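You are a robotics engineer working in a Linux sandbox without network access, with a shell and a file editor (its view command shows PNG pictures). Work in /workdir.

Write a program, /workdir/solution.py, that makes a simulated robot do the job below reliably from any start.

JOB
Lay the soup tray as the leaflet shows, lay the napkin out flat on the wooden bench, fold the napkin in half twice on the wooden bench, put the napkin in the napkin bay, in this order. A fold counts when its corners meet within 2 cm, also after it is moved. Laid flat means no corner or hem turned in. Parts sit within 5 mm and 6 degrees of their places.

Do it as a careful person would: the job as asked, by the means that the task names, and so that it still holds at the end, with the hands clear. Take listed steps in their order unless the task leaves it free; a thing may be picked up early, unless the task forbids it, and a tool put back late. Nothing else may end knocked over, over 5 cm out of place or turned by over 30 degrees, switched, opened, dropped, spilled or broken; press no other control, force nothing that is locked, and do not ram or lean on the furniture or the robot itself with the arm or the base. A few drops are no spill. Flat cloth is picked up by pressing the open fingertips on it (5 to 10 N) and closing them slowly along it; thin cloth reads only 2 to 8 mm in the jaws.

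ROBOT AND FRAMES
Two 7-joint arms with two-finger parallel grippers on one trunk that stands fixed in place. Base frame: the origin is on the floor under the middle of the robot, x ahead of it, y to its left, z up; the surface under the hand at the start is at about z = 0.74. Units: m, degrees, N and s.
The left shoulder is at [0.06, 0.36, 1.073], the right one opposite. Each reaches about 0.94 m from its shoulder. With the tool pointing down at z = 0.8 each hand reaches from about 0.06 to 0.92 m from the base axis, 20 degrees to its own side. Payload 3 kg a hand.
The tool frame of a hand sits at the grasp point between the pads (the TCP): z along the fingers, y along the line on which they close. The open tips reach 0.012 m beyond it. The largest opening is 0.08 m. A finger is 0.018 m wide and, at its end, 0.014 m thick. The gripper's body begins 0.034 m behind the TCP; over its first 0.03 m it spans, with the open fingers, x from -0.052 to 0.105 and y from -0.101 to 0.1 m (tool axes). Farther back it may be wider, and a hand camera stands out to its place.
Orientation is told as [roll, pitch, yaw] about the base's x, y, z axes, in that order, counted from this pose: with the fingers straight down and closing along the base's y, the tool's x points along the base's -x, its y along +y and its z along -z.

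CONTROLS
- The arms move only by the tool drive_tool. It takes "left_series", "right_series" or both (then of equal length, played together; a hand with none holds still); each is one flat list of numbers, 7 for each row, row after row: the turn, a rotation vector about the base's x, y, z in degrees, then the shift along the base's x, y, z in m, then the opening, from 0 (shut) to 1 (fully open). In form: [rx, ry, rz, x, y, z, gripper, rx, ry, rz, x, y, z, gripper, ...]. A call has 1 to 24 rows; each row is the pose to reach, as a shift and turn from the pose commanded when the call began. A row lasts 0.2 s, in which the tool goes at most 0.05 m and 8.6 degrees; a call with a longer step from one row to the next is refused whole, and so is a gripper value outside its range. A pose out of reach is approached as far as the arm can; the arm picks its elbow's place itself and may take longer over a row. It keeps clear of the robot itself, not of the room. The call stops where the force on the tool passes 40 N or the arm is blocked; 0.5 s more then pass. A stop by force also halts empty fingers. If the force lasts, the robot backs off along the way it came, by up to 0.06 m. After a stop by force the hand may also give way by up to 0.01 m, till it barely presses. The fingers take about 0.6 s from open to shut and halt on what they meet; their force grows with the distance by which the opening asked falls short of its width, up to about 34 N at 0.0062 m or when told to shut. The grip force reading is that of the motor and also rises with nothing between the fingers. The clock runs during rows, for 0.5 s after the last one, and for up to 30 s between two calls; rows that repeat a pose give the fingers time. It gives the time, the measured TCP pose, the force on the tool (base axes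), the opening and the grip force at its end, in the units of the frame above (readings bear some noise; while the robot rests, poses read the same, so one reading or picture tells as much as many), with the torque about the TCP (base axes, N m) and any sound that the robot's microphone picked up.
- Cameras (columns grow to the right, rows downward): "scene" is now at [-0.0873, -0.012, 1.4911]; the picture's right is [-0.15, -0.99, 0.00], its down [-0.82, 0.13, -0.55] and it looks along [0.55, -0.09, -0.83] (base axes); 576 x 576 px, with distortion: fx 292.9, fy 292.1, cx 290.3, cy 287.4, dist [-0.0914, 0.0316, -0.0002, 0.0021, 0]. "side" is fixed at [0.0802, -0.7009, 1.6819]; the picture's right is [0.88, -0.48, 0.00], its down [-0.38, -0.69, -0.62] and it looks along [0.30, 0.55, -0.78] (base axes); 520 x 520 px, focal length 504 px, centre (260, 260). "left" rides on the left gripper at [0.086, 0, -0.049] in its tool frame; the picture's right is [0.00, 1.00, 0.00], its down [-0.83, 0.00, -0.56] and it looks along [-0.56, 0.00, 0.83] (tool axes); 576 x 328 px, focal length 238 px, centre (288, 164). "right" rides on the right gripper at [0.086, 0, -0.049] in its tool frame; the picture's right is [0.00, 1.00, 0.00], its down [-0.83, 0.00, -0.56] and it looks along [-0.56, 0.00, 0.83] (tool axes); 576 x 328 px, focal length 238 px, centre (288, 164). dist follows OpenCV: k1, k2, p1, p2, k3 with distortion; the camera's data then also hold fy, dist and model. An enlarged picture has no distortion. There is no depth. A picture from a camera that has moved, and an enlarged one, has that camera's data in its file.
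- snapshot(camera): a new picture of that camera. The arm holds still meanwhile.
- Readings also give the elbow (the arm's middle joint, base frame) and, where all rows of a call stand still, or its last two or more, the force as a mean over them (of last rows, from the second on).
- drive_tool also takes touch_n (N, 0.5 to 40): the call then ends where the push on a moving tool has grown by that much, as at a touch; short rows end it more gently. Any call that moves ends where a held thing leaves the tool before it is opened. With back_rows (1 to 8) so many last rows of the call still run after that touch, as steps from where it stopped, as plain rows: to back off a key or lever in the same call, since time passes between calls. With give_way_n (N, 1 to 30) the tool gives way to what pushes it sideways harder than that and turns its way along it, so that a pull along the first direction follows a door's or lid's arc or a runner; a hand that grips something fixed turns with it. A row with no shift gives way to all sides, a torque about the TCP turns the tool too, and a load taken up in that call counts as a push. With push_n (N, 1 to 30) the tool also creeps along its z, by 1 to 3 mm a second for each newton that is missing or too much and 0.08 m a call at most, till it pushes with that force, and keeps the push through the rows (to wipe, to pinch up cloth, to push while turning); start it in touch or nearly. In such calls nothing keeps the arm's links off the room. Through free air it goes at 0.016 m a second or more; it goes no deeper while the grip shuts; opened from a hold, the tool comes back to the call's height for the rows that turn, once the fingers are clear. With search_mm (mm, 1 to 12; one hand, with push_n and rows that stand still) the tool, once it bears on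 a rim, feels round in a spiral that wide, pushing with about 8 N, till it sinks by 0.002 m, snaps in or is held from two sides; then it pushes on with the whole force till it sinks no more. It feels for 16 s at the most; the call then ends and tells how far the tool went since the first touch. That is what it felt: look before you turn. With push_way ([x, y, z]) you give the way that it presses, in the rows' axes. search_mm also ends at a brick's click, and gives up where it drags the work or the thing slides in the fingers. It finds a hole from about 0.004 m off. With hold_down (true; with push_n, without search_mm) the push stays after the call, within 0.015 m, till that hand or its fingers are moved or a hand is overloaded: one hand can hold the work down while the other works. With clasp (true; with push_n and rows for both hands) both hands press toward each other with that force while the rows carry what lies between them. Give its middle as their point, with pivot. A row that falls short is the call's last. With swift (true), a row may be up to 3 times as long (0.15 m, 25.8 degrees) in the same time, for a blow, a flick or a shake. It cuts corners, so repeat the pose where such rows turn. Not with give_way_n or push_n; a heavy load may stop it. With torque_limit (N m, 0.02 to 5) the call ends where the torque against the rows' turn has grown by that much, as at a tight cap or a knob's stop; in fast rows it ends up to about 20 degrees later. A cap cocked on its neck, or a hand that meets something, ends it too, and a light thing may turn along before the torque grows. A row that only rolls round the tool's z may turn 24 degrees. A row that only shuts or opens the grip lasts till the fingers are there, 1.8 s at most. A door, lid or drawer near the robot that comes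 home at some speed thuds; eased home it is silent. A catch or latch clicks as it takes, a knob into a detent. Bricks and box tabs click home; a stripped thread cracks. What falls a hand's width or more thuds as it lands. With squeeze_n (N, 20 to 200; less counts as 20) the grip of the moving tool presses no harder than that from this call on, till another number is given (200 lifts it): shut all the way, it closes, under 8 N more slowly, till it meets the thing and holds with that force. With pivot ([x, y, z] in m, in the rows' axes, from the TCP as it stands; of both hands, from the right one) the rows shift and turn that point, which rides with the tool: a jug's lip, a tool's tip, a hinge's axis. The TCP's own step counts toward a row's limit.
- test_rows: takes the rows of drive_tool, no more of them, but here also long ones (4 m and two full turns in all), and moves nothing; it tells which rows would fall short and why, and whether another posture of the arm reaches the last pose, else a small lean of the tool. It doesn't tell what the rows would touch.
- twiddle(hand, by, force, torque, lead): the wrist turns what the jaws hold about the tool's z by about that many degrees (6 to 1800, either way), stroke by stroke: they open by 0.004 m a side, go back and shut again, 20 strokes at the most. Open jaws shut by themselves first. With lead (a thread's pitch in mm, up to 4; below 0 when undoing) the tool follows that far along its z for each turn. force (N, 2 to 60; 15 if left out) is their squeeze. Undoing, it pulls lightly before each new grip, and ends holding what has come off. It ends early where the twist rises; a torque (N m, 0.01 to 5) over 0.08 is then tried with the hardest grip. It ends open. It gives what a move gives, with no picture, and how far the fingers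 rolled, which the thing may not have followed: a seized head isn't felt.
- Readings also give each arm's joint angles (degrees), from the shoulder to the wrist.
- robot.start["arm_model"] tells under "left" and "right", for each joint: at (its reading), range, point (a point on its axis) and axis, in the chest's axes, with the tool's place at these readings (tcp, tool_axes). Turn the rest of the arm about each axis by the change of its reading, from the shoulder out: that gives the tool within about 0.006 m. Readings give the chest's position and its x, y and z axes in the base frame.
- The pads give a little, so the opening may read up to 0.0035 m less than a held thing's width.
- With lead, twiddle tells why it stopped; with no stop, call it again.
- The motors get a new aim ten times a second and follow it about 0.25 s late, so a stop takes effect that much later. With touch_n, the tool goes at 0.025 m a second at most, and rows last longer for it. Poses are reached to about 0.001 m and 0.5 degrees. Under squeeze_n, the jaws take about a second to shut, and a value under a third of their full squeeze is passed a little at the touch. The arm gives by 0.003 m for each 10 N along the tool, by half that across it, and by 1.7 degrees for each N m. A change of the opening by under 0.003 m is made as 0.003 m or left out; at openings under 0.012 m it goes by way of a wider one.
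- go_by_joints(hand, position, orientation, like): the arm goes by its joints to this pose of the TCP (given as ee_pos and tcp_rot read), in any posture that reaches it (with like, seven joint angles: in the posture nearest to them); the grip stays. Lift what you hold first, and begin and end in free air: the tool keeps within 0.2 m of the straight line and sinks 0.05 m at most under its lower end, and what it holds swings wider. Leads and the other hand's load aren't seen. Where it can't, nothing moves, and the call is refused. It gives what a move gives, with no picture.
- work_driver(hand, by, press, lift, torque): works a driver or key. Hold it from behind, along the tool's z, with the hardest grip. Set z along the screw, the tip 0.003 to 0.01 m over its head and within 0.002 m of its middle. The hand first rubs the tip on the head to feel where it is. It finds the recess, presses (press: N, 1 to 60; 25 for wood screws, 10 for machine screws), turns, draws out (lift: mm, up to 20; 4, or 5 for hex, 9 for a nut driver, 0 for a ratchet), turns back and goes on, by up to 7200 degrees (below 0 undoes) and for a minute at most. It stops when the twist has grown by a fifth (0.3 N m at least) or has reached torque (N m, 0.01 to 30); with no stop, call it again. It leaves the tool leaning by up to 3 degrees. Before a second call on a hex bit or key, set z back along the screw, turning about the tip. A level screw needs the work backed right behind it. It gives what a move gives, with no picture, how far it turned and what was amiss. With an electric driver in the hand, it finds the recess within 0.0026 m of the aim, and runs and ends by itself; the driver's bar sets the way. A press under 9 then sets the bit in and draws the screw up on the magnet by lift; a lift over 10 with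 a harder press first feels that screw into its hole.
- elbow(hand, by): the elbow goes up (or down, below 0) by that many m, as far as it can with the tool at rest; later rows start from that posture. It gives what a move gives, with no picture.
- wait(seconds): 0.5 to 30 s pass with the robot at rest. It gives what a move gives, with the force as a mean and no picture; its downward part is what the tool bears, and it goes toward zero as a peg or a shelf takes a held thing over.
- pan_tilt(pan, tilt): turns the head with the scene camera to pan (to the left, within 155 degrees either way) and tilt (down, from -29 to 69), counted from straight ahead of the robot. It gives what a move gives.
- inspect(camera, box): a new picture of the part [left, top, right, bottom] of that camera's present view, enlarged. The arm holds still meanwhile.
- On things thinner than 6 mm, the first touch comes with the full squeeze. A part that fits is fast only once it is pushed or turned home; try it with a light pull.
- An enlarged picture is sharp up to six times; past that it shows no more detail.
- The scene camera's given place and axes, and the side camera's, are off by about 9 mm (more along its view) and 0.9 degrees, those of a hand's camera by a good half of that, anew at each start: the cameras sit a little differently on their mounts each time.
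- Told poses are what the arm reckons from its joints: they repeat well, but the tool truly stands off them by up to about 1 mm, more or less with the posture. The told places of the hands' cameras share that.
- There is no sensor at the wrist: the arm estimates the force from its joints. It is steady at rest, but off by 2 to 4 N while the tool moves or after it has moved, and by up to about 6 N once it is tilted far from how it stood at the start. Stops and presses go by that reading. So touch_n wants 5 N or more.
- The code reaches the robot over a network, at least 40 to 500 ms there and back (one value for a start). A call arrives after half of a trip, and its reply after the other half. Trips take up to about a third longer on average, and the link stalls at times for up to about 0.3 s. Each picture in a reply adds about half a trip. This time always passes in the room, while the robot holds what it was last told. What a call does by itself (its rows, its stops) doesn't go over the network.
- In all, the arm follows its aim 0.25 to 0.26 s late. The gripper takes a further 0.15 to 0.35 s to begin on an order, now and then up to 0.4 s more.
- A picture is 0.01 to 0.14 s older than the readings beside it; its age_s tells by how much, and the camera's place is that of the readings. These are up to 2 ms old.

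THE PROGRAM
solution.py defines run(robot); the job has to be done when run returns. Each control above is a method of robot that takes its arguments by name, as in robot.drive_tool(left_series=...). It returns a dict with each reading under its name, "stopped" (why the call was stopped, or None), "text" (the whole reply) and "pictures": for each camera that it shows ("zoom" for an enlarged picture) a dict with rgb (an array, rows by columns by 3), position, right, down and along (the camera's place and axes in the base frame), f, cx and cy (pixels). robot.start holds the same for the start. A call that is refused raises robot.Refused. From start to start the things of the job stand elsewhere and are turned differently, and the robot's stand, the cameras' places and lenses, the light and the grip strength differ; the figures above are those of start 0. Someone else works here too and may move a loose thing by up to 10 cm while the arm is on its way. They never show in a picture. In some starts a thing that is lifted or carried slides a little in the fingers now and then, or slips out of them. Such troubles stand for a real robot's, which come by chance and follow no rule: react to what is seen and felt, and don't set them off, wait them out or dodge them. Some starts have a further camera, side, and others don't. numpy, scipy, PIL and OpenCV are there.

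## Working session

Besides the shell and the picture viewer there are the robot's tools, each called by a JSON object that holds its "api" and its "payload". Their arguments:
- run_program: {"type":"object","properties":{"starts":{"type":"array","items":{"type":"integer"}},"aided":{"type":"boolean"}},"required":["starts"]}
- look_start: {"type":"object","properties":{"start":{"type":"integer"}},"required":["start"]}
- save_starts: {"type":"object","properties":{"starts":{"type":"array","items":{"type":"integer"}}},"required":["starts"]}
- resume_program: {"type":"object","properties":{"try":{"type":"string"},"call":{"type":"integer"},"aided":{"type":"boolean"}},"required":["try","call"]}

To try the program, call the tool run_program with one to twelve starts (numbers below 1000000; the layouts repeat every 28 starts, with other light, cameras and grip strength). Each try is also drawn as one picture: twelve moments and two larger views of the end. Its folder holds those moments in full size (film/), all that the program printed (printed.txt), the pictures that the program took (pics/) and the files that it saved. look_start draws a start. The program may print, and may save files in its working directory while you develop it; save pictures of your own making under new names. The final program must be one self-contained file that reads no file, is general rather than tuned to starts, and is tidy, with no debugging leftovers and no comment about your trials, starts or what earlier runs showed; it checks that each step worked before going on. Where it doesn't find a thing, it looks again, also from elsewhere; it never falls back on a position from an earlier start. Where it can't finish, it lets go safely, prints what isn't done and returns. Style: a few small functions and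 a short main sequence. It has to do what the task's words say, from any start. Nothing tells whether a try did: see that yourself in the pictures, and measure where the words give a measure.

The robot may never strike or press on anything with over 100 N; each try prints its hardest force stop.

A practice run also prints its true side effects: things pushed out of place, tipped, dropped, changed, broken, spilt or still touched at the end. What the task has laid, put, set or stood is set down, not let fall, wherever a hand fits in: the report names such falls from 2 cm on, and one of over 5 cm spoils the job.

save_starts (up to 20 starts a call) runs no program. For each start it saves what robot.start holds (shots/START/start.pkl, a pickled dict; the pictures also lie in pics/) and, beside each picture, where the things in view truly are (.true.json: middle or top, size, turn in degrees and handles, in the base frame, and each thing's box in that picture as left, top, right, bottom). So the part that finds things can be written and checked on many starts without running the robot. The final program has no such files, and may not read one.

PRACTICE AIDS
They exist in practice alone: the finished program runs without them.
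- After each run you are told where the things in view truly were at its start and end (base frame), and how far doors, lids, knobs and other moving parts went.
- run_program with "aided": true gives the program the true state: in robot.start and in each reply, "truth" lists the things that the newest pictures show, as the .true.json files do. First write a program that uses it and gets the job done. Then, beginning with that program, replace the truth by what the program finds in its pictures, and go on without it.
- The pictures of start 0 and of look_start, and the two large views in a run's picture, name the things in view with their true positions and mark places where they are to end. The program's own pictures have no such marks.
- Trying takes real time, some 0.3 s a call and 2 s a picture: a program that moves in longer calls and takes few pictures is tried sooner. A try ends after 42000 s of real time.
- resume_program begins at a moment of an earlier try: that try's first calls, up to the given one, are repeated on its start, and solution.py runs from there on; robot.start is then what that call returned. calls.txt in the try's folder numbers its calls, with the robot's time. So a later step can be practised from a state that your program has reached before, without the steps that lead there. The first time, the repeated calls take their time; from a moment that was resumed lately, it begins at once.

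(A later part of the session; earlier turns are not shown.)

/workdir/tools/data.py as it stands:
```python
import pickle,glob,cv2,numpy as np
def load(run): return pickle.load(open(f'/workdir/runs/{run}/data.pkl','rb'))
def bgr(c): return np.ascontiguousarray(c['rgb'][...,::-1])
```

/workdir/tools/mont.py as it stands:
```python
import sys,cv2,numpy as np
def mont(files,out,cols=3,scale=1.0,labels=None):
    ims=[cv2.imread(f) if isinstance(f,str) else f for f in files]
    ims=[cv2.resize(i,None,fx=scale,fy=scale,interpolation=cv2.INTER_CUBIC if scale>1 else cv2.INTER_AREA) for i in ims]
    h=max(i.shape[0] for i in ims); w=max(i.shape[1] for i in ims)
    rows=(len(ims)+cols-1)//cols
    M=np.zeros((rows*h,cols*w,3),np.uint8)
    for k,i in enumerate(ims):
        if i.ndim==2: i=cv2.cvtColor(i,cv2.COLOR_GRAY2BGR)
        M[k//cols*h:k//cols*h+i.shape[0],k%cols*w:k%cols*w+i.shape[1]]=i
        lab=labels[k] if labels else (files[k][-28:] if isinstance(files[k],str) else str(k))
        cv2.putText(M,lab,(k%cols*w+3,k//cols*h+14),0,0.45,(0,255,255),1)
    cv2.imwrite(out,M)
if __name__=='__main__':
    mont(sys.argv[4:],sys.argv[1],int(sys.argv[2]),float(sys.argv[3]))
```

```bash
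cd /workdir; cat dev/t46.py; python dev/t46.py 081 083 089 > /tmp/o.txt; wc -l /tmp/o.txt; awk 'NR%4==0' /tmp/o.txt | cut -c1-140
```

```text
import sys,re,glob,numpy as np
exec(open('/workdir/dev/t45.py').read().split('rows=[]')[0])
t=lambda a:np.array([np.cos(np.radians(a)),np.sin(np.radians(a))])
def hands(l):
    return {m[0]:np.array(m[1].split(),float)*1000 for m in re.findall(r'\(([lr]) \[(.*?)\]',l)}
out=[]
for r in sys.argv[1:]:
  for d in sorted(glob.glob('/workdir/runs/%s_start*'%r)):
    L=open(d+'/log.txt').read().splitlines(); H={}; cur=None
    for l in L:
        if l.startswith('  go'): H.update(hands(l))
        elif l.startswith('ends'):
            m=re.search(r'\[(\S+) (\S+)\] (\S+) (\S+) ([\d.]+)\)',l); cur=m and dict(side=int(m[4]),half=float(m[5]),corners=False)
        elif cur and l.startswith('  corners'): cur['corners']=True
        elif cur and l.startswith(('  pinched','  hang','  opened')) and nap(l):
            K=nap(l)[2]; ln=H['l'][:2]-H['r'][:2]; ln/=np.linalg.norm(ln); way=cur['side']*np.array([-ln[1],ln[0]]); tag=l.split()[0]
            if tag=='pinched': cur['k']={h:np.linalg.norm(K-H[h],axis=1).argmin() for h in 'lr'}
            if 'k' not in cur: continue
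            cur[tag]={h:(int((K[cur['k'][h],:2]-H[h][:2])@way),int((K[cur['k'][h],:2]-H[h][:2])@ln*(1 if h=='l' else -1)),int(K[cur['k'][h],2]-H[h][2]+12)) for h in 'lr'}
            if tag=='opened' and cur['corners'] and 'hang' in cur:
                for h in 'lr': out.append((cur['opened'][h][0],d.split('/')[-1].replace('_start',':'),h,cur['side'],int(cur['k'][h]),cur['pinched'][h],cur['hang'][h],cur['opened'][h]))
        elif l.startswith(('TROUBLE','by one','fold 1')): cur=None
out.sort()
for o in out[::1]: print(*o[1:])
244 /tmp/o.txt
083:3 r -1 2 (13, 11, -1) (4, 12, -14) (18, 10, 0)
089:27 r -1 0 (24, 11, -1) (24, 13, -18) (24, 14, -1)
089:24 r 1 0 (24, 12, -1) (-1, 14, -26) (33, 10, -1)
089:49 l 1 2 (25, 14, -1) (11, 12, -28) (35, 5, -1)
083:22 l -1 0 (26, -1, -1) (5, 2, -31) (36, 3, -1)
081:14 r 1 3 (26, 13, 0) (3, 11, -28) (37, 8, -1)
083:13 l -1 1 (26, -1, -1) (5, 0, -29) (38, 0, -2)
083:20 l 1 2 (14, 15, -1) (6, 15, -15) (39, 12, -1)
083:21 r 1 3 (29, 14, 7) (20, -10, -22) (41, 10, -1)
089:38 r -1 1 (26, 18, 2) (10, 27, -26) (43, 26, 4)
089:46 l 1 0 (25, 14, -1) (10, 12, -30) (46, 10, -1)
089:49 l 1 2 (22, 12, -1) (1, 15, -28) (46, -2, -1)
089:27 l 1 2 (12, 11, -1) (10, 12, -11) (47, 12, -1)
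089:27 l 1 2 (13, 11, -1) (12, 12, -8) (48, 11, -1)
081:19 r -1 3 (23, 9, 1) (0, -6, -30) (49, 3, -1)
089:45 r 1 2 (14, 13, -2) (3, 8, -19) (49, 10, -1)
083:12 r -1 1 (25, 14, 0) (0, 7, -31) (50, -3, -1)
089:34 l 1 2 (15, 12, -1) (5, 12, -15) (50, 12, -1)
081:8 l -1 1 (14, -3, -2) (6, -2, -15) (51, -2, -1)
089:27 l 1 2 (12, 12, -1) (12, 11, -4) (51, 9, -1)
089:46 l -1 1 (26, 14, 0) (2, 12, -30) (51, 0, -1)
089:27 l 1 2 (12, 11, -1) (11, 12, -11) (52, 10, -1)
089:27 r 1 1 (15, 12, -1) (10, 11, -14) (53, 10, -1)
083:0 l 1 2 (28, 23, 0) (8, 22, -31) (55, 21, -1)
083:21 r 1 3 (25, 15, -1) (10, -3, -32) (56, 2, -1)
081:9 l -1 1 (25, 12, 0) (23, 4, -23) (58, 8, -1)
089:46 l -1 1 (26, 13, 0) (3, 11, -29) (58, 11, -1)
081:2 l -1 3 (27, 7, -1) (11, 6, -28) (60, 8, -1)
083:21 l 1 0 (27, 15, 0) (1, 12, -29) (60, 2, -1)
089:27 l -1 3 (25, 10, 0) (14, 9, -28) (60, 6, -1)
081:19 l 1 1 (27, 13, 1) (6, 15, -29) (61, 12, -1)
083:21 r -1 2 (26, 21, -3) (8, 20, -28) (61, 19, -2)
089:38 r -1 1 (27, 12, 0) (13, 9, -27) (61, -4, -2)
089:25 l -1 1 (27, 9, 0) (11, 7, -29) (62, 11, -1)
089:38 l -1 0 (25, 11, -1) (1, 13, -31) (62, 12, -1)
083:15 r -1 0 (23, 22, -2) (8, 23, -26) (63, 19, -1)
089:25 l -1 1 (24, 9, -1) (9, 7, -30) (63, 10, -1)
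089:34 r -1 0 (25, 9, -1) (4, 10, -30) (63, 8, -1)
081:2 r 1 1 (11, -2, 0) (14, -7, -15) (64, 1, -1)
083:15 r -1 0 (25, 13, -1) (10, 12, -30) (64, 10, -1)
089:25 l -1 1 (24, 10, -1) (8, 7, -30) (64, 10, -1)
089:27 l -1 3 (27, 10, 0) (16, 8, -28) (64, 7, -1)
089:32 r 1 2 (25, 11, -1) (-3, -7, -32) (64, 6, -1)
089:49 r -1 0 (25, 11, 0) (4, 9, -31) (64, 0, -1)
083:1 r -1 0 (22, 11, 0) (2, 10, -29) (65, 5, 0)
083:20 r 1 1 (29, 11, 0) (8, 11, -30) (65, 4, -1)
083:3 l 1 0 (24, 11, -1) (7, 9, -28) (65, 2, -1)
089:25 l -1 1 (25, 10, -1) (10, 8, -29) (65, 11, 0)
089:27 r 1 1 (31, 4, -1) (33, 1, -20) (65, -10, -1)
089:46 r -1 2 (26, 12, -1) (12, 9, -29) (65, 8, -1)
089:49 r -1 0 (24, 19, -2) (6, 24, -23) (65, 14, -2)
081:2 r -1 0 (25, 8, -1) (12, 10, -29) (66, 7, -1)
083:21 l -1 1 (26, 11, 0) (6, 7, -29) (66, 9, 0)
089:25 l -1 1 (25, 10, -1) (7, 8, -31) (66, 10, -1)
089:26 r -1 2 (23, 10, -1) (3, 12, -29) (66, 6, -1)
089:49 r -1 0 (25, 22, -2) (6, 23, -24) (66, 14, -2)
083:20 r -1 0 (24, 14, -1) (6, 14, -31) (67, 10, -1)
089:25 r -1 0 (29, 20, -2) (22, 21, -19) (67, 21, -1)
089:45 r -1 3 (26, 10, 0) (7, 10, -30) (67, 6, 0)
089:25 r -1 0 (25, 18, -3) (25, 19, -9) (68, 17, -2)
083:3 l 1 3 (27, 18, 0) (14, 18, -25) (69, 13, 0)
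```

```bash
cd /workdir; cat tools/seq.py | head -40; python tools/seq.py 089 | sed -E 's/2H\(sc[0-9.]+ //g; s/v[0-9]+:0?//g' | cut -c1-700
```

```text
import sys,re,glob
for d in sorted(glob.glob('/workdir/runs/%s_start*'%sys.argv[1]),key=lambda d:int(d.split('start')[-1])):
    out=[]
    try: L=open(d+'/log.txt').read().splitlines()
    except: continue
    for l in L:
        if l.startswith(' sheet'):
            m=re.search(r'v(\d+) share ([\d.]+) whole (\d)',l)
            s='v%s:%.2f'%(m[1],float(m[2]))
            if out and out[-1].startswith('v'): out[-1]=s
            else: out.append(s)
        elif l.startswith('choice') and 'None' not in l:
            m=re.search(r'choice ([\d.]+) \(\(\[(\S+) (\S+)\] (\S+) (\S+) (\S+)\) \((.*?)\)',l)
            out.append('2H(sc%.2f L%d s%s w%d c%d'%(float(m[1]),float(m[4]),m[5],2000*float(m[6]),len(m[7].split())))
        elif l.startswith('lay ') and out[-1].startswith('2H'):
            m=re.search(r'lay \(\[(\S+) (\S+)\] (\S+)',l); out[-1]+=' >L%d)'%float(m[3])
        elif l.startswith('by one'): out.append('1H')
        elif l.startswith('TROUBLE'): out.append('!'+{'carried':'carry','napkin':'miss','even':'uneven','down':'down'}.get(l.split()[-1],l[8:40]) if 'cannot get' not in l else '!get')
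        elif l.startswith('STAGE'): out.append('**S%s %s %s'%(l.split()[1],l.split()[2],l.split(' d ')[-1].split(' K')[0].replace(' ','')))
        elif l.startswith(('DONE','CRASH')): out.append(l[:5])
    print(d.split('_')[-1],' '.join(out))
start24 .39 1H .46 1H .39 L60 s-1 w262 c0 .40 L104 s1 w118 c1 .43 L72 s-1 w207 c0 .96 L12 s-1 w271 c2 .97 L60 s1 w267 c2 .97 L18 s-1 w274 c2 .97 L60 s1 w279 c2 .96 L20 s-1 w219 c1 .96 L11 s-1 w263 c1 .96 L59 s1 w266 c1 .94 L19 s-1 w269 c1 .96 L60 s1 w207 c1 !down .85 L19 s-1 w267 c1 .93 L56 s1 w268 c1 .96 1H !miss .93 1H !miss .93 1H .30 L67 s1 w117 c1 .37 1H .26 L42 s-1 w132 c0 .28 L10 s1 w120 c0 .58 L109 s-1 w240 c1 !miss .64 L12 s-1 w119 c0 .66
start25 .32 1H .41 L50 s-1 w161 c1 !miss .42 L49 s-1 w184 c1 !miss .43 L51 s-1 w175 c0 .44 1H .32 L57 s-1 w116 c0 .33 1H .43 L76 s-1 w116 c1 .46 L82 s1 w168 c0 .66 L59 s-1 w178 c1 .68 L76 s-1 w174 c1 .70 L80 s-1 w172 c1 .72 L-1 s-1 w222 c0 .70 L-9 s-1 w195 c2 .77 L4 s-1 w274 c2 1.01 L78 s-1 w276 c2 1.01 L80 s-1 w277 c2 1.01 L80 s-1 w276 c2 1.01 L80 s-1 w276 c2 1.01 L78 s-1 w276 c2 1.01 L79 s-1 w278 c2 1.01 L80 s-1 w277 c2 1.01 L80 s-1 w276 c2 1.01 L79 s-1 w277 c2 1.01 L80 s-1 w277 c2 1.01 1H !miss .99 1H .50 L55 s-1 w206 c1 .73 L69 s1 w259 c1 .98 L72 s-1 w238 c1 .97 L0 s-1 w200 c1 .86
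start26 .34 1H .32 1H .38 1H .40 L73 s1 w166 c0 .73 L75 s-1 w155 c1 .71 L0 s-1 w276 c2 1.01 **S0 t=700 [298,305,305,298,425,428] .51 **S1 t=749 [295,5,307,8,299,303] .27 **S2 t=791 [5,3,6,8,6,8] .24 **S3 t=857 [94,74,44,12,48,99] .25 **S3 t=874 [141,91,13,54,58,94] !the napkin did not come to lie w .24 1H .31 1H .41 L72 s-1 w117 c0 .41 1H .37 L78 s-1 w223 c1 .46 L88 s1 w199 c1 .83 L52 s-1 w216 c1 .86 L72 s-1 w261 c2 1.00 **S0 t=1258 [302,300,294,300,425,421] .52 **S1 t=1308 [304,10,296,6,302,298] .26 **S2 t=1350 [10,9,11,13,8,13] .26 **S3 t=1409 [12,18,29,9,23,12] .25 1H !miss .24 1H .34 1H .36 L76 s-1 w157 c0 .43 L13 s1 w177 c1 .48 L55 s1 w154 c1 .48 L57 s1 w163 c1 .49 L60 s1 w176 c1 .43 L6
start27 .34 1H .40 1H .45 L42 s-1 w141 c0 .73 L17 s-1 w171 c1 .59 1H .40 L79 s1 w119 c0 .49 L64 s-1 w162 c0 .89 L105 s-1 w247 c1 .89 L49 s1 w252 c1 .93 L43 s-1 w252 c1 .92 L41 s1 w262 c1 .92 L46 s-1 w256 c1 .87 L42 s1 w254 c0 .90 L49 s-1 w272 c2 .88 L41 s1 w268 c2 .94 L48 s-1 w272 c2 .90 L40 s1 w276 c2 .90 L51 s-1 w272 c2 .90 L41 s1 w276 c2 .93 L48 s-1 w272 c2 .91 L41 s1 w277 c2 .90 L51 s-1 w272 c2 .89 L41 s1 w274 c2 .92 L47 s-1 w275 c2 .90 L41 s1 w275 c2 .92 1H !miss .93 1H .36 L69 s1 w139 c0 .37 L102 s-1 w124 c0 .38 L108 s-1 w145 c1 !down .36
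start32 .28 1H .33 1H !miss .33 1H .24 1H .49 L69 s-1 w173 c1 .81 L81 s-1 w189 c1 .77 L69 s-1 w193 c1 .81 L67 s-1 w196 c1 .82 L69 s-1 w189 c1 .82 L66 s-1 w206 c1 .95 L77 s-1 w216 c1 .95 L58 s-1 w219 c1 .95 L57 s-1 w220 c1 .95 L58 s-1 w219 c1 .95 L57 s-1 w221 c1 .89 L57 s-1 w211 c1 .90 L64 s-1 w182 c1 .85 L-15 s-1 w242 c1 .82 L72 s1 w265 c2 .96 L48 s-1 w225 c1 1.00 L61 s-1 w229 c1 .96 L67 s-1 w229 c1 .94 L68 s-1 w271 c2 .96 L47 s1 w277 c2 .99 L69 s1 w277 c2 .99 L67 s-1 w279 c2 .95 L46 s1 w277 c2 .98 L68 s-1 w279 c2 .92 L45 s1 w278 c2 .99
start34 .27 1H .33 L44 s-1 w149 c1 .39 L55 s1 w213 c2 .97 L57 s-1 w253 c1 .99 L60 s1 w269 c2 .99 L56 s-1 w276 c2 1.00 L59 s1 w271 c2 .99 L60 s-1 w279 c2 1.01 **S0 t=929 [305,295,300,306,428,425] .52 **S1 t=989 [18,298,10,303,312,289] .27 **S2 t=1043 [17,15,7,10,5,10] .24 **S3 t=1113 [15,19,7,2,5,13] .23 1H !miss .24 1H !miss .25 1H !miss .25 1H !miss .24 1H .47 L62 s-1 w184 c0 .44 L86 s-1 w179 c0 .45 L81 s-1 w184 c0 .45 L89 s-1 w159 c1 .46 1H .29 L68 s-1 w118 c0 .27 1H .34 L61 s-1 w163 c0 .45 L96 s-1 w186 c0 .56 L41 s1 w203 c1 .58 L60 s1 w200 c1 .71
start38 .37 1H !miss .37 1H .39 L57 s-1 w120 c0 .43 1H .41 L91 s1 w124 c0 .58 L44 s-1 w169 c0 .86 L82 s-1 w243 c1 .90 L0 s-1 w190 c0 .87 L4 s-1 w250 c1 .90 L74 s1 w256 c1 .95 L46 s-1 w273 c1 .85 L68 s1 w249 c1 .95 L41 s-1 w268 c2 .94 L80 s1 w274 c2 .97 L71 s-1 w223 c1 .98 L-1 s-1 w279 c2 .95 L76 s-1 w267 c2 .96 L76 s-1 w277 c2 .88 L79 s1 w273 c2 .99 L39 s-1 w278 c2 .93 1H .33 L61 s-1 w139 c0 .32 L81 s-1 w185 c0 .41 L85 s-1 w152 c0 .34 1H .36 L73 s1 w164 c0 .68
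start39 .37 1H .42 L108 s1 w224 c1 !miss .42 1H !miss .43 L113 s1 w185 c0 .61 1H .29 1H .23 L104 s1 w123 c0 .22 L66 s1 w131 c0 .38 1H .31 L113 s1 w145 c0 .58 1H .37 1H .43 1H .30 1H .51 1H .56 1H .58 1H .52 1H .52 1H .45 1H .48 1H .31 L63 s-1 w129 c0 .33 1H .39 1H .46 L106 s1 w138 c0 .65 L38 s1 w190 c0 .78 L54 s1 w211 c2 .76 L72 s1 w223 c1 .74 L71 s1 w219 c1 .77 L73 s1 w225 c0 .94 L71 s1 w258 c1 .98 L58 s-1 w225 c1 .93 L77 s1 w273 c2 .97 L67 s-1 w273 c1 .83 L67 s1 w277 c2 .98
start41 .34 1H .43 L67 s1 w214 c0 .40 L67 s1 w198 c0 .88 L1 s-1 w266 c2 .94 L4 s-1 w199 c1 .91 L77 s-1 w242 c1 .91 L1 s-1 w167 c0 .86 1H .32 L60 s-1 w242 c0 .34 1H .36 L68 s1 w144 c0 .43 L51 s1 w153 c0 .47 L33 s-1 w153 c1 .45 L99 s-1 w134 c1 .83 L5 s-1 w234 c0 .86 L95 s-1 w263 c1 .81 L20 s-1 w116 c0 .71 L67 s-1 w146 c1 .64 1H .35 L49 s-1 w157 c0 .54 L75 s1 w152 c1 .89 L59 s-1 w220 c1 .94 L4 s-1 w222 c0 .91 L6 s-1 w210 c0 .92
start45 .32 1H .39 1H .41 L58 s-1 w143 c0 !down .60 L76 s-1 w151 c0 .76 L83 s-1 w198 c1 .97 L66 s-1 w273 c1 .90 L68 s1 w270 c2 1.00 L60 s-1 w210 c1 .96 L74 s-1 w161 c0 .84 L-10 s-1 w206 c0 .97 L-2 s-1 w230 c1 .93 L76 s-1 w245 c1 !miss .96 L73 s-1 w267 c1 .91 L59 s1 w246 c1 1.01 L60 s-1 w272 c2 .90 L59 s1 w257 c1 1.00 1H .37 1H .33 1H .34 L78 s1 w142 c1 .36 L41 s1 w138 c0 .35 L47 s-1 w122 c0 !miss .36 L53 s1 w128 c1 .36 L47 s-1 w125 c0 .43 1H .36 1H !miss .37 1H !miss .37 1H .39 L73 s1 w150 c0 .62 L-5 s-1 w182 c0 .76 L78 s1 w269 c2 .97
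start46 .38 1H !miss .40 1H .48 L92 s1 w138 c0 .64 L59 s-1 w225 c1 .86 L10 s-1 w226 c1 .94 L-12 s-1 w181 c0 .83 L84 s-1 w124 c0 .67 L10 s1 w222 c2 .74 L58 s1 w194 c0 .73 1H .62 L39 s-1 w177 c1 .78 L9 s-1 w254 c1 .99 L60 s-1 w275 c2 .98 L61 s-1 w274 c2 .96 L61 s1 w226 c1 .96 L62 s-1 w280 c2 .95 L59 s1 w224 c1 .95 L60 s-1 w276 c2 .96 L61 s1 w219 c1 .95 L60 s-1 w278 c2 .96 L64 s1 w281 c2 .89 L48 s-1 w277 c2 .94 1H .42 L58 s-1 w188 c0 .43 1H .37 1H .48 L66 s-1 w119 c0 .68 1H .29 1H !miss .29 1H .25 1H .47 L50 s-1 w169 c0 !carry .35 1H .36
start49 .28 1H .47 L33 s-1 w127 c1 .76 L101 s-1 w129 c1 .78 L101 s-1 w117 c1 .70 L15 s-1 w273 c2 .97 L70 s1 w281 c2 .97 L70 s-1 w278 c2 .96 L71 s1 w271 c2 .96 L70 s-1 w274 c2 .96 L69 s1 w278 c2 .99 L70 s-1 w275 c2 .97 L69 s1 w279 c2 1.01 **S0 t=1034 [302,303,301,302,429,425] .52 **S1 t=1088 [7,302,3,302,304,300] .26 **S2 t=1144 [6,5,7,4,10,3] .23 **S3 t=1210 [14,28,11,6,16,19] .23 1H .24 1H .45 L48 s-1 w219 c1 .86 L1 s-1 w212 c0 .85 L-1 s-1 w276 c2 1.00 **S0 t=1522 [304,300,300,291,425,420] .52 **S1 t=1577 [301,6,299,6,305,295] .26 **S2 t=1625 [4,24,21,5,22,10] .24 **S3 t=1693 [2,35,35,7,36,9] .26 **S3 t=1717 [14,28,58,29,38,41] .26 **S3 t=1740 [24,28,76,42,46,63] !the napkin did not come to
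```

```bash
cd /workdir; cat dev/top.py; cat dev/lib.py; for s in 24 27 32 38 39 45 46 49 41; do echo -n "$s: "; grep '^ sheet' runs/089_start$s/log.txt | awk '$4>0.9 && $6==1 {printf "%s:%s ", $2,$4}'; echo; done
```

```text
"""top.py size span run:view ... : top views round the true corners' middle, with the true corners marked"""
import sys,re
_a=sys.argv; sys.argv=['x']
exec(open('/workdir/dev/lib.py').read())
size,span=int(_a[1]),float(_a[2]); ims=[]
for t in _a[3:]:
    run,n=t.split(':'); n=int(n)
    pic=pickle.load(open('/workdir/runs/%s/view%03d.pkl'%(run,n),'rb')); v=getview(run,n)
    K=np.array([x for x in pic['truth'] if x['name']=='napkin'][0]['own_corners']); mid=np.array([x for x in pic['truth'] if x['name']=='napkin'][0]['centre'][:2])
    px=span/size; c=mid-span/2
    im=ground(v,np.ascontiguousarray(v.picture['rgb']),BENCH+.002,c,(size,size),px)
    im=np.ascontiguousarray(im[::-1,::-1,::-1]).astype(np.uint8)
    for j,k in enumerate(K):
        q=size-1-((k[:2]-c)/px); cv2.circle(im,(int(q[1]),int(q[0])),3,[(0,255,255),(255,255,0),(255,0,255),(0,255,0)][j],1)
    cv2.putText(im,t.split('start')[1],(3,14),0,0.5,(0,255,255)); ims.append(im)
n=max(1,1700//size)
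while len(ims)%n and len(ims)>n: ims.append(np.zeros_like(ims[0]))
cv2.imwrite('/workdir/view/a.png',np.vstack([np.hstack(ims[i:i+n]) for i in range(0,len(ims),n)]))
import sys,glob,time,pickle,os; sys.path.insert(0,'/workdir/tools')
os.environ.setdefault('OFFLINE','1')
from data import load,bgr
from mont import mont
from truth import truth
_src=''.join(open(f).read() for f in sorted(glob.glob('/workdir/part/*.py')))+open('/workdir/dev/hooks.py').read()
open('/tmp/_all.py','w').write(_src)
exec(compile(_src,'/tmp/_all.py','exec'))
DEV=_D
def dots(im,uv,col=(0,255,0),r=10):
    for u in np.clip(uv,-100,2000): cv2.circle(im,(int((u[0]-.5)*16),int((u[1]-.5)*16)),r,col,-1,cv2.LINE_AA,4)
KIND=_KIND
def rundir(run): return sorted(glob.glob('/workdir/runs/%s*'%run),key=len)[0]
def getview(run,n):
    c=pickle.load(open('%s/view%03d.pkl'%(rundir(run),n),'rb')); c['rgb']=cv2.imdecode(c['rgb'],1)
    v=View(c,c['mount'],c['wood']); p,R=c['tcp']; DEV['truth']=c['truth']
    for f in fingers(c['width']): v.free&=~v.cover(f@R.T+p,7)
    return v
24: v97:0.964 v104:0.970 v111:0.970 v118:0.969 v125:0.959 v130:0.957 v135:0.959 v140:0.942 v141:0.964 v147:0.934 v148:0.959 v153:0.931 v154:0.934 
27: v72:0.930 v73:0.921 v74:0.923 v76:0.904 v82:0.936 v94:0.932 v97:0.905 v106:0.921 v112:0.923 v113:0.927 
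32: v63:0.946 v64:0.954 v69:0.954 v74:0.954 v79:0.953 v85:0.903 v90:0.965 v95:1.004 v100:0.963 v105:0.942 v108:0.958 v115:0.989 v122:0.987 v129:0.952 v136:0.979 v143:0.918 v146:0.987 
38: v75:0.903 v76:0.955 v82:0.952 v89:0.937 v92:0.970 v97:0.979 v104:0.949 v107:0.962 v117:0.995 v124:0.930 
39: v81:0.938 v82:0.979 v87:0.931 v90:0.973 v98:0.980 
45: v65:0.973 v73:1.003 v78:0.959 v84:0.974 v89:0.931 v90:0.961 v95:0.907 v96:1.007 v103:0.903 v104:0.998 v125:0.970 
46: v64:0.944 v71:0.986 v78:0.976 v85:0.964 v90:0.965 v97:0.955 v102:0.946 v105:0.957 v110:0.950 v113:0.956 v123:0.945 
49: v58:0.970 v65:0.967 v72:0.957 v79:0.964 v86:0.956 v93:0.986 v100:0.968 v107:1.007 v132:1.003 
41: v96:0.941 v97:0.908 v98:0.911 v114:0.941 v115:0.909 v116:0.919 
```

```bash
cd /workdir; python dev/top.py 420 0.42 089_start24:97 089_start24:111 089_start27:82 089_start32:64 089_start32:115 089_start38:76 089_start39:82 089_start45:65 089_start46:71 089_start46:85 089_start49:58 089_start49:79
```

```text
(no output)
```

View /workdir/view/a.png

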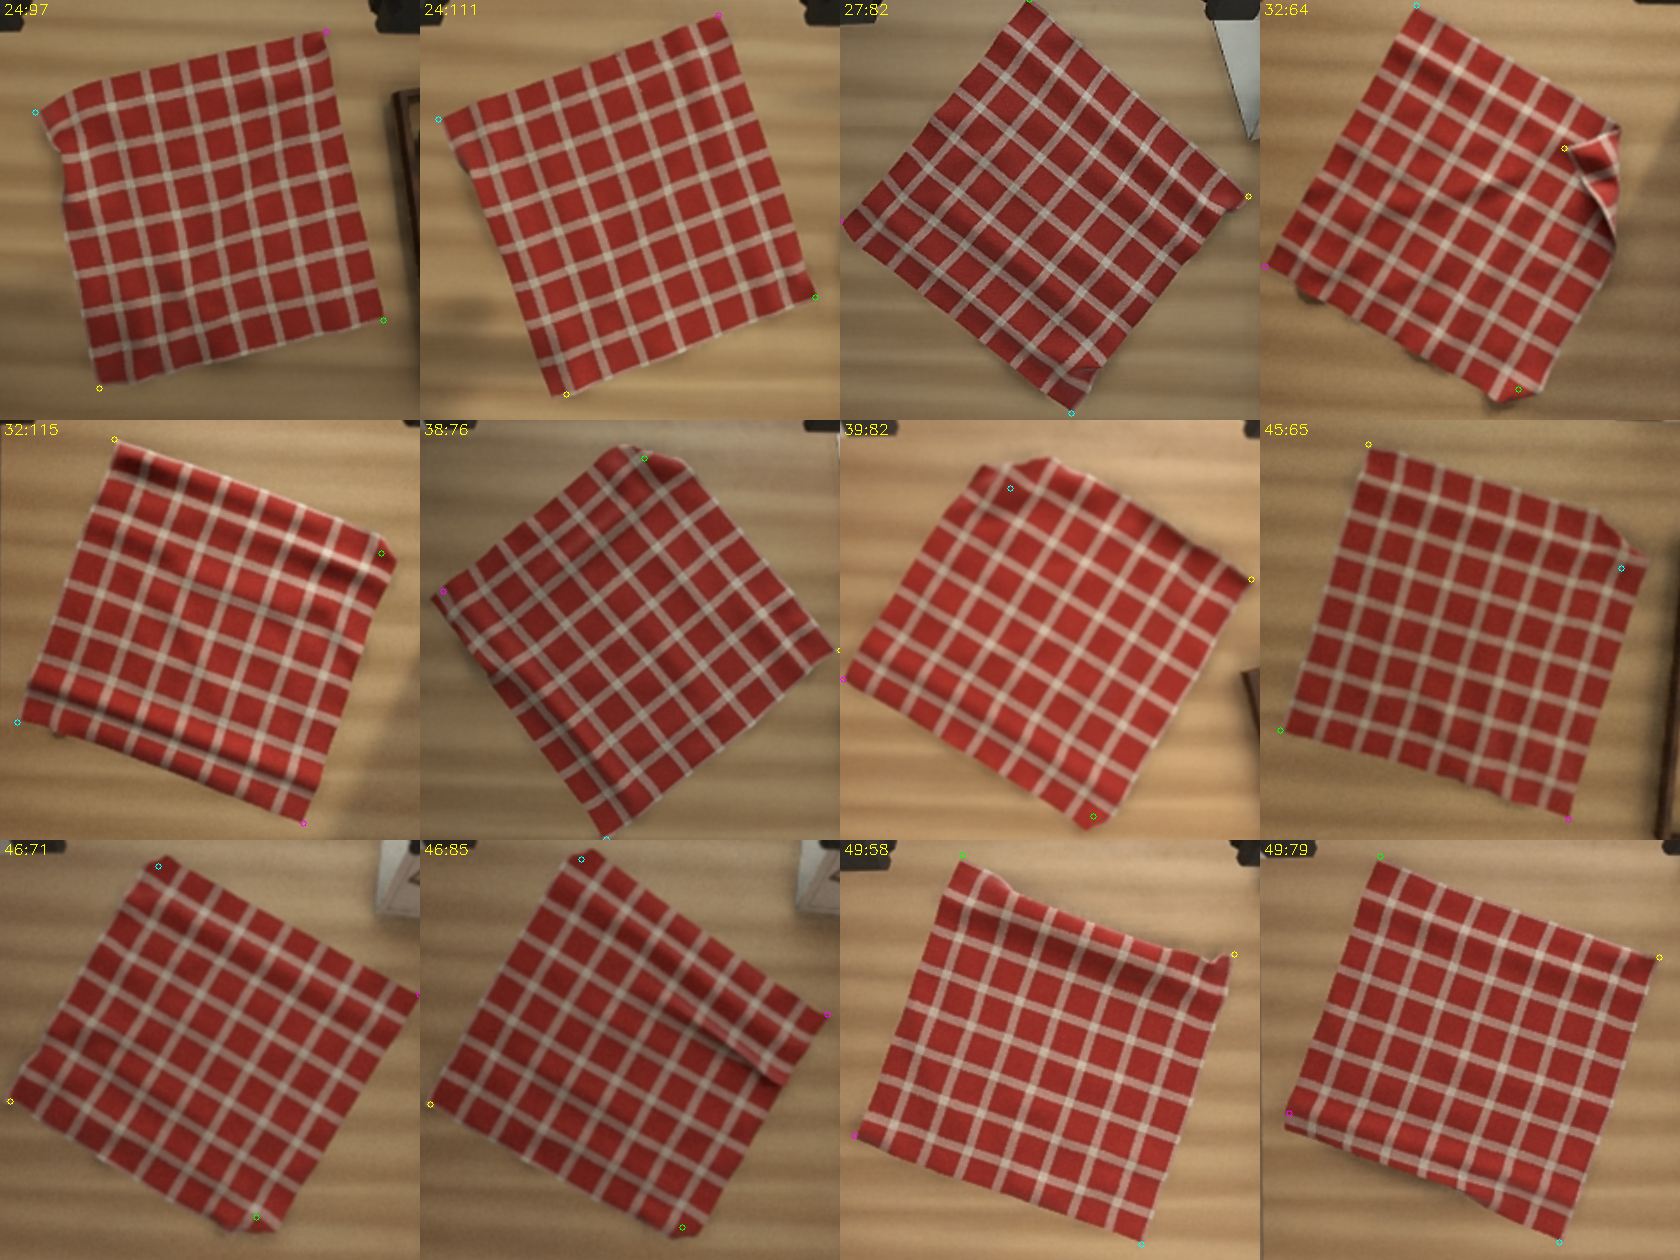

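```bash
cd /workdir; sed -n 1,164p part/25_arms.py; cat tools/show.sh; cat dev/cloth_run.py
```

```text
# ---------------------------------------------------------------- the arms

SHOULDER = {"left": np.array([0.06, 0.36, 1.073]), "right": np.array([0.06, -0.36, 1.073])}
LENS, SIGHT = np.array([0.086, 0.0, -0.049]), unit(np.array([-0.56, 0.0, 0.83]))
FULLY_OPEN = 0.08


def box(low, high, pitch=0.012):
    return np.array(list(itertools.product(*(np.linspace(a, b, int((b - a) / pitch) + 2) for a, b in zip(low, high)))))


BODY = np.vstack([box((-0.021, -0.102, -0.036), (0.021, 0.102, -0.035)), box((-0.02, -0.1, -0.105), (0.02, 0.1, -0.06), 0.04),
                  box((-0.053, -0.017, -0.08), (-0.03, 0.017, -0.035), 0.02), box((0.07, -0.016, -0.07), (0.104, 0.016, -0.042), 0.02),
                  box((-0.045, -0.045, -0.15), (0.045, 0.045, -0.11), 0.05), box((-0.08, -0.08, -0.24), (0.08, 0.08, -0.17), 0.08)])
FINGER = np.vstack([box((-0.009, 0, -0.008), (0.009, 0.014, 0.012), 0.007), box((-0.01, 0.008, -0.035), (0.01, 0.026, -0.024), 0.01)])


def fingers(opening):
    return [(FINGER + [0, opening / 2, 0]) * [1, side, 1] for side in (-1, 1)]


def hand_points(opening):
    return np.vstack([BODY, *fingers(opening)])


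def yaw_and_lean(hand, position, rotation):
    """The tool's yaw, taken within the range of the arm's last joint, that range's middle, and the tool's lean."""
    lean = swing(-UP, rotation[:, 2])
    middle = heading(position - 0.2 * rotation[:, 2] - SHOULDER[hand]) + (45 if hand == "right" else -45)
    yaw = middle + (heading(-(lean.T @ rotation)[:, 0]) - middle + 180) % 360 - 180
    return yaw, middle, Rot.from_matrix(lean).as_rotvec()


def stretch(hand, position, rotation):
    """How near the elbow is to fully bent or fully straight: 0 is easy, from 1 on the pose is out of reach."""
    wrist = position - 0.207 * rotation[:, 2] - SHOULDER[hand]
    along = wrist @ rotation[:, 2]
    span = np.hypot(along, np.linalg.norm(wrist - along * rotation[:, 2]) - 0.088)
    return max(0, (0.29 - span) / 0.06, (span - 0.64) / 0.065)


def strain(hand, position, rotation):
    """The same for the elbow and the last joint together."""
    yaw, middle, _ = yaw_and_lean(hand, position, rotation)
    return max(stretch(hand, position, rotation), (abs(yaw - middle) - 100) / 45)


def eased(hand, position, rotation):
    """The pose, leant towards or away from the shoulder as far as it takes to bring it well within reach."""
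    across = np.cross(UP, position - SHOULDER[hand])
    for lean in sorted(range(-40, 41, 2), key=abs):
        if stretch(hand, position, turn(across, lean) @ rotation) < 0.75:
            return position, turn(across, lean) @ rotation
    return position, rotation


def between(hand, start, end, shares):
    """Poses on the way from start to end, turning the way round that the last joint allows."""
    (yaw0, _, lean0), (yaw1, _, lean1) = yaw_and_lean(hand, *start[:2]), yaw_and_lean(hand, *end[:2])
    return [(start[0] + s * (end[0] - start[0]),
             Rot.from_rotvec(lean0 + s * (lean1 - lean0)).as_matrix() @ tool(yaw0 + s * (yaw1 - yaw0))) for s in shares]


def viewpoint(target, span, yaw, slant):
    """The tool's pose from which its camera looks at target, slant degrees off straight down."""
    rotation = tool(yaw, 34 - slant)
    return target - rotation @ (span * SIGHT + LENS), rotation


def as_rows(origin, way):
    """The numbers for drive_tool that lead from the origin's pose through these (position, rotation, opening)."""
    return [float(value) for position, rotation, opening in way for value in (
        *Rot.from_matrix(rotation @ origin[1].T).as_rotvec(degrees=True), *(position - origin[0]), np.clip(opening / FULLY_OPEN, 0, 1))]


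class Arms:
    """The robot, its latest readings and what has been learnt of its hand cameras."""

    def __init__(self, robot):
        self.robot, self.state, self.misses = robot, dict(robot.start), 0
        self.opening = {hand: FULLY_OPEN for hand in HANDS}
        self.mount = {hand: np.zeros(6) for hand in HANDS}
        self.wood = {hand: np.array([0.22, 0.35]) for hand in HANDS}

    def pose(self, hand):
        rotation = Rot.from_euler("xyz", self.state[hand + "_tcp_rot"], degrees=True).as_matrix() @ DOWN
        return np.array(self.state[hand + "_ee_pos"]), rotation

    def width(self, hand):
        return self.state[hand + "_gripper_width"]

    def path(self, goals, step, rows):
        """Rows of (position, rotation, opening) for each hand; None in a goal keeps what was before."""
        now = {hand: (*self.pose(hand), self.opening[hand]) for hand in goals[0]}
        path = {hand: [] for hand in now}
        for goal in goals:
            ends = {hand: tuple(a if b is None else b for a, b in itertools.zip_longest(now[hand], goal[hand])) for hand in now}
            count = rows
            for hand in now:
                sweep = [Rot.from_matrix(r) for _, r in between(hand, now[hand], ends[hand], np.linspace(0, 1, 7))]
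                degrees = 6 * max(np.degrees((a.inv() * b).magnitude()) for a, b in zip(sweep, sweep[1:]))
                count = max(count, int(degrees / 8) + 1, int(np.linalg.norm(ends[hand][0] - now[hand][0]) / step) + 1)
            shares = np.arange(1, count + 1) / count
            for hand in now:
                openings = now[hand][2] + shares * (ends[hand][2] - now[hand][2])
                path[hand] += [(*p, o) for p, o in zip(between(hand, now[hand], ends[hand], shares), openings)]
            now = ends
        return path

    def go(self, *goals, step=0.045, rows=1, hold=0, **options):
        """Drive through the goals, each {hand: (position, rotation, opening)}. Returns why it stopped, or None."""
        path = {hand: way + way[-1:] * hold for hand, way in self.path(goals, step, rows).items()}
        origin = {hand: self.pose(hand) for hand in path}
        for first in range(0, len(next(iter(path.values()))), 24):
            series = {}
            for hand, way in path.items():
                part = way[first:first + 24]
                series[hand + "_series"] = as_rows(origin[hand], part)
                origin[hand], self.opening[hand] = part[-1][:2], part[-1][2]
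            self.state.update(self.robot.drive_tool(**series, **options))
            note_move(self, path, origin, options)  # DEV
            if self.state["stopped"]:
                return self.state["stopped"]
            if "push_n" not in options and not all(self.is_at(hand, *origin[hand]) for hand in path):
                return "fell short"
        return None

    def shut(self, hands):
        """Shut the fingers till they grip with their full force."""
        for _ in range(4):
            if not self.go({hand: (None, None, 0.0) for hand in hands}, hold=2) and all(
                    self.state[hand + "_grip_force"] > 15 for hand in hands):
                return

    def is_at(self, hand, position, rotation):
        here, turned = self.pose(hand)
        return np.linalg.norm(here - position) < 0.008 and Rot.from_matrix(turned @ rotation.T).magnitude() < 0.06

    def repose(self, hand, position, rotation):
        """Go by the joints, through free air, into the arm's natural posture for this pose."""
        yaw, middle, _ = yaw_and_lean(hand, position, rotation)
        side = 1 if hand == "right" else -1
        like = [side * (middle - side * 45), 10, 0, 125, 0, 45, side * (middle - yaw) - 45]
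        try:
            self.state.update(self.robot.go_by_joints(
                hand=hand, position=position.tolist(), like=[float(joint) for joint in like],
                orientation=Rot.from_matrix(rotation @ DOWN).as_euler("xyz", degrees=True).tolist()))
            note("repose", hand, position, self.state[hand + "_joint angles"])  # DEV
        except self.robot.Refused:
            note("repose refused", hand, position)  # DEV
            return False
        return self.is_at(hand, position, rotation)

    def look(self, hand, part=None):
        """A picture by this hand's camera, or an enlarged part of one, with its own fingers masked out."""
        reply = self.robot.snapshot(camera=hand) if part is None else self.robot.inspect(camera=hand, box=part)
        view = View(reply["pictures"][hand if part is None else "zoom"], self.mount[hand], self.wood[hand])
        position, rotation = self.pose(hand)
        for finger in fingers(self.width(hand)):
            view.free &= ~view.cover(finger @ rotation.T + position, 7)
        note_view(self, hand, reply, view)  # DEV
        return view
#!/bin/bash
# show.sh RUN_startS viewA viewB [width]
awk -v a="  view $2 " -v b="  view $3 " 'index($0,a)==1{f=1} f{print} index($0,b)==1{exit}' /workdir/runs/$1/log.txt | sed 's/; the commanded pose[a-z ,'"'"']*//; s/ err [0-9.]* / /g; s/r=[0-9]* *//' | cut -c1-${4:-190}
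import re as _re
def start_no(robot):
    m=_re.search(r'start(\d+)',_os.getcwd())
    key=tuple(np.round(robot.start['left_ee_pos'],3))
    return int(m[1]) if m else _STARTS.get(key,0)
def setup(robot):
    _D['watch']=True
    bench=Bench(Arms(robot))
    robot.pan_tilt(pan=22,tilt=52)
    bench.rest("right"); bench.find_tray("left"); bench.find_edges(); bench.rest("left")
    bench.find_tray("right"); bench.find_leaflet(); bench.travel("right",*STANDBY)
    for step in LAYING: bench.pieces.append(place_of(bench,step))
    _pickle.dump(dict(tray=bench.tray,leaflet=bench.leaflet,front=bench.front,left=bench.left,mount=bench.arms.mount,wood=bench.arms.wood),open('bench.pkl','wb'))
    return bench
def run(robot):
    global PLEAT,FOOT
    s=start_no(robot); note('start',s,_os.getcwd())
    _D['limit']=800; _D['snaps']=('in bay',)
    bench=setup(robot)
    try: serve_napkin(bench); note('DONE')
    except Unfinished as trouble: note('UNFINISHED',trouble)
    except Exception:
        import traceback; note('CRASH',traceback.format_exc())
_ORDER=[0,1,3,5,7,11,12,13,15,20,21,22]
_STARTS={(0.496, 0.175, 1.02): 0, (0.518, 0.177, 1.041): 1, (0.601, 0.231, 1.052): 2, (0.539, 0.196, 1.068): 3, (0.577, 0.224, 1.039): 4, (0.5, 0.152, 0.999): 5, (0.602, 0.341, 1.073): 6, (0.406, 0.056, 1.067): 7, (0.508, 0.179, 1.046): 8, (0.632, 0.28, 1.065): 9, (0.546, 0.287, 1.076): 10, (0.437, 0.278, 1.038): 11, (0.613, 0.281, 1.048): 12, (0.541, 0.272, 1.045): 13, (0.594, 0.186, 0.999): 14, (0.601, 0.212, 1.014): 15, (0.477, 0.274, 1.029): 16, (0.605, 0.242, 1.035): 17, (0.596, 0.336, 0.978): 18, (0.629, 0.187, 1.016): 19, (0.54, 0.174, 1.031): 20, (0.581, 0.255, 1.047): 21, (0.65, 0.253, 1.061): 22, (0.619, 0.213, 0.978): 23, (0.637, 0.162, 1.003): 24, (0.577, 0.165, 1.036): 25, (0.564, 0.221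, 0.999): 26, (0.492, 0.18, 1.069): 27}
```

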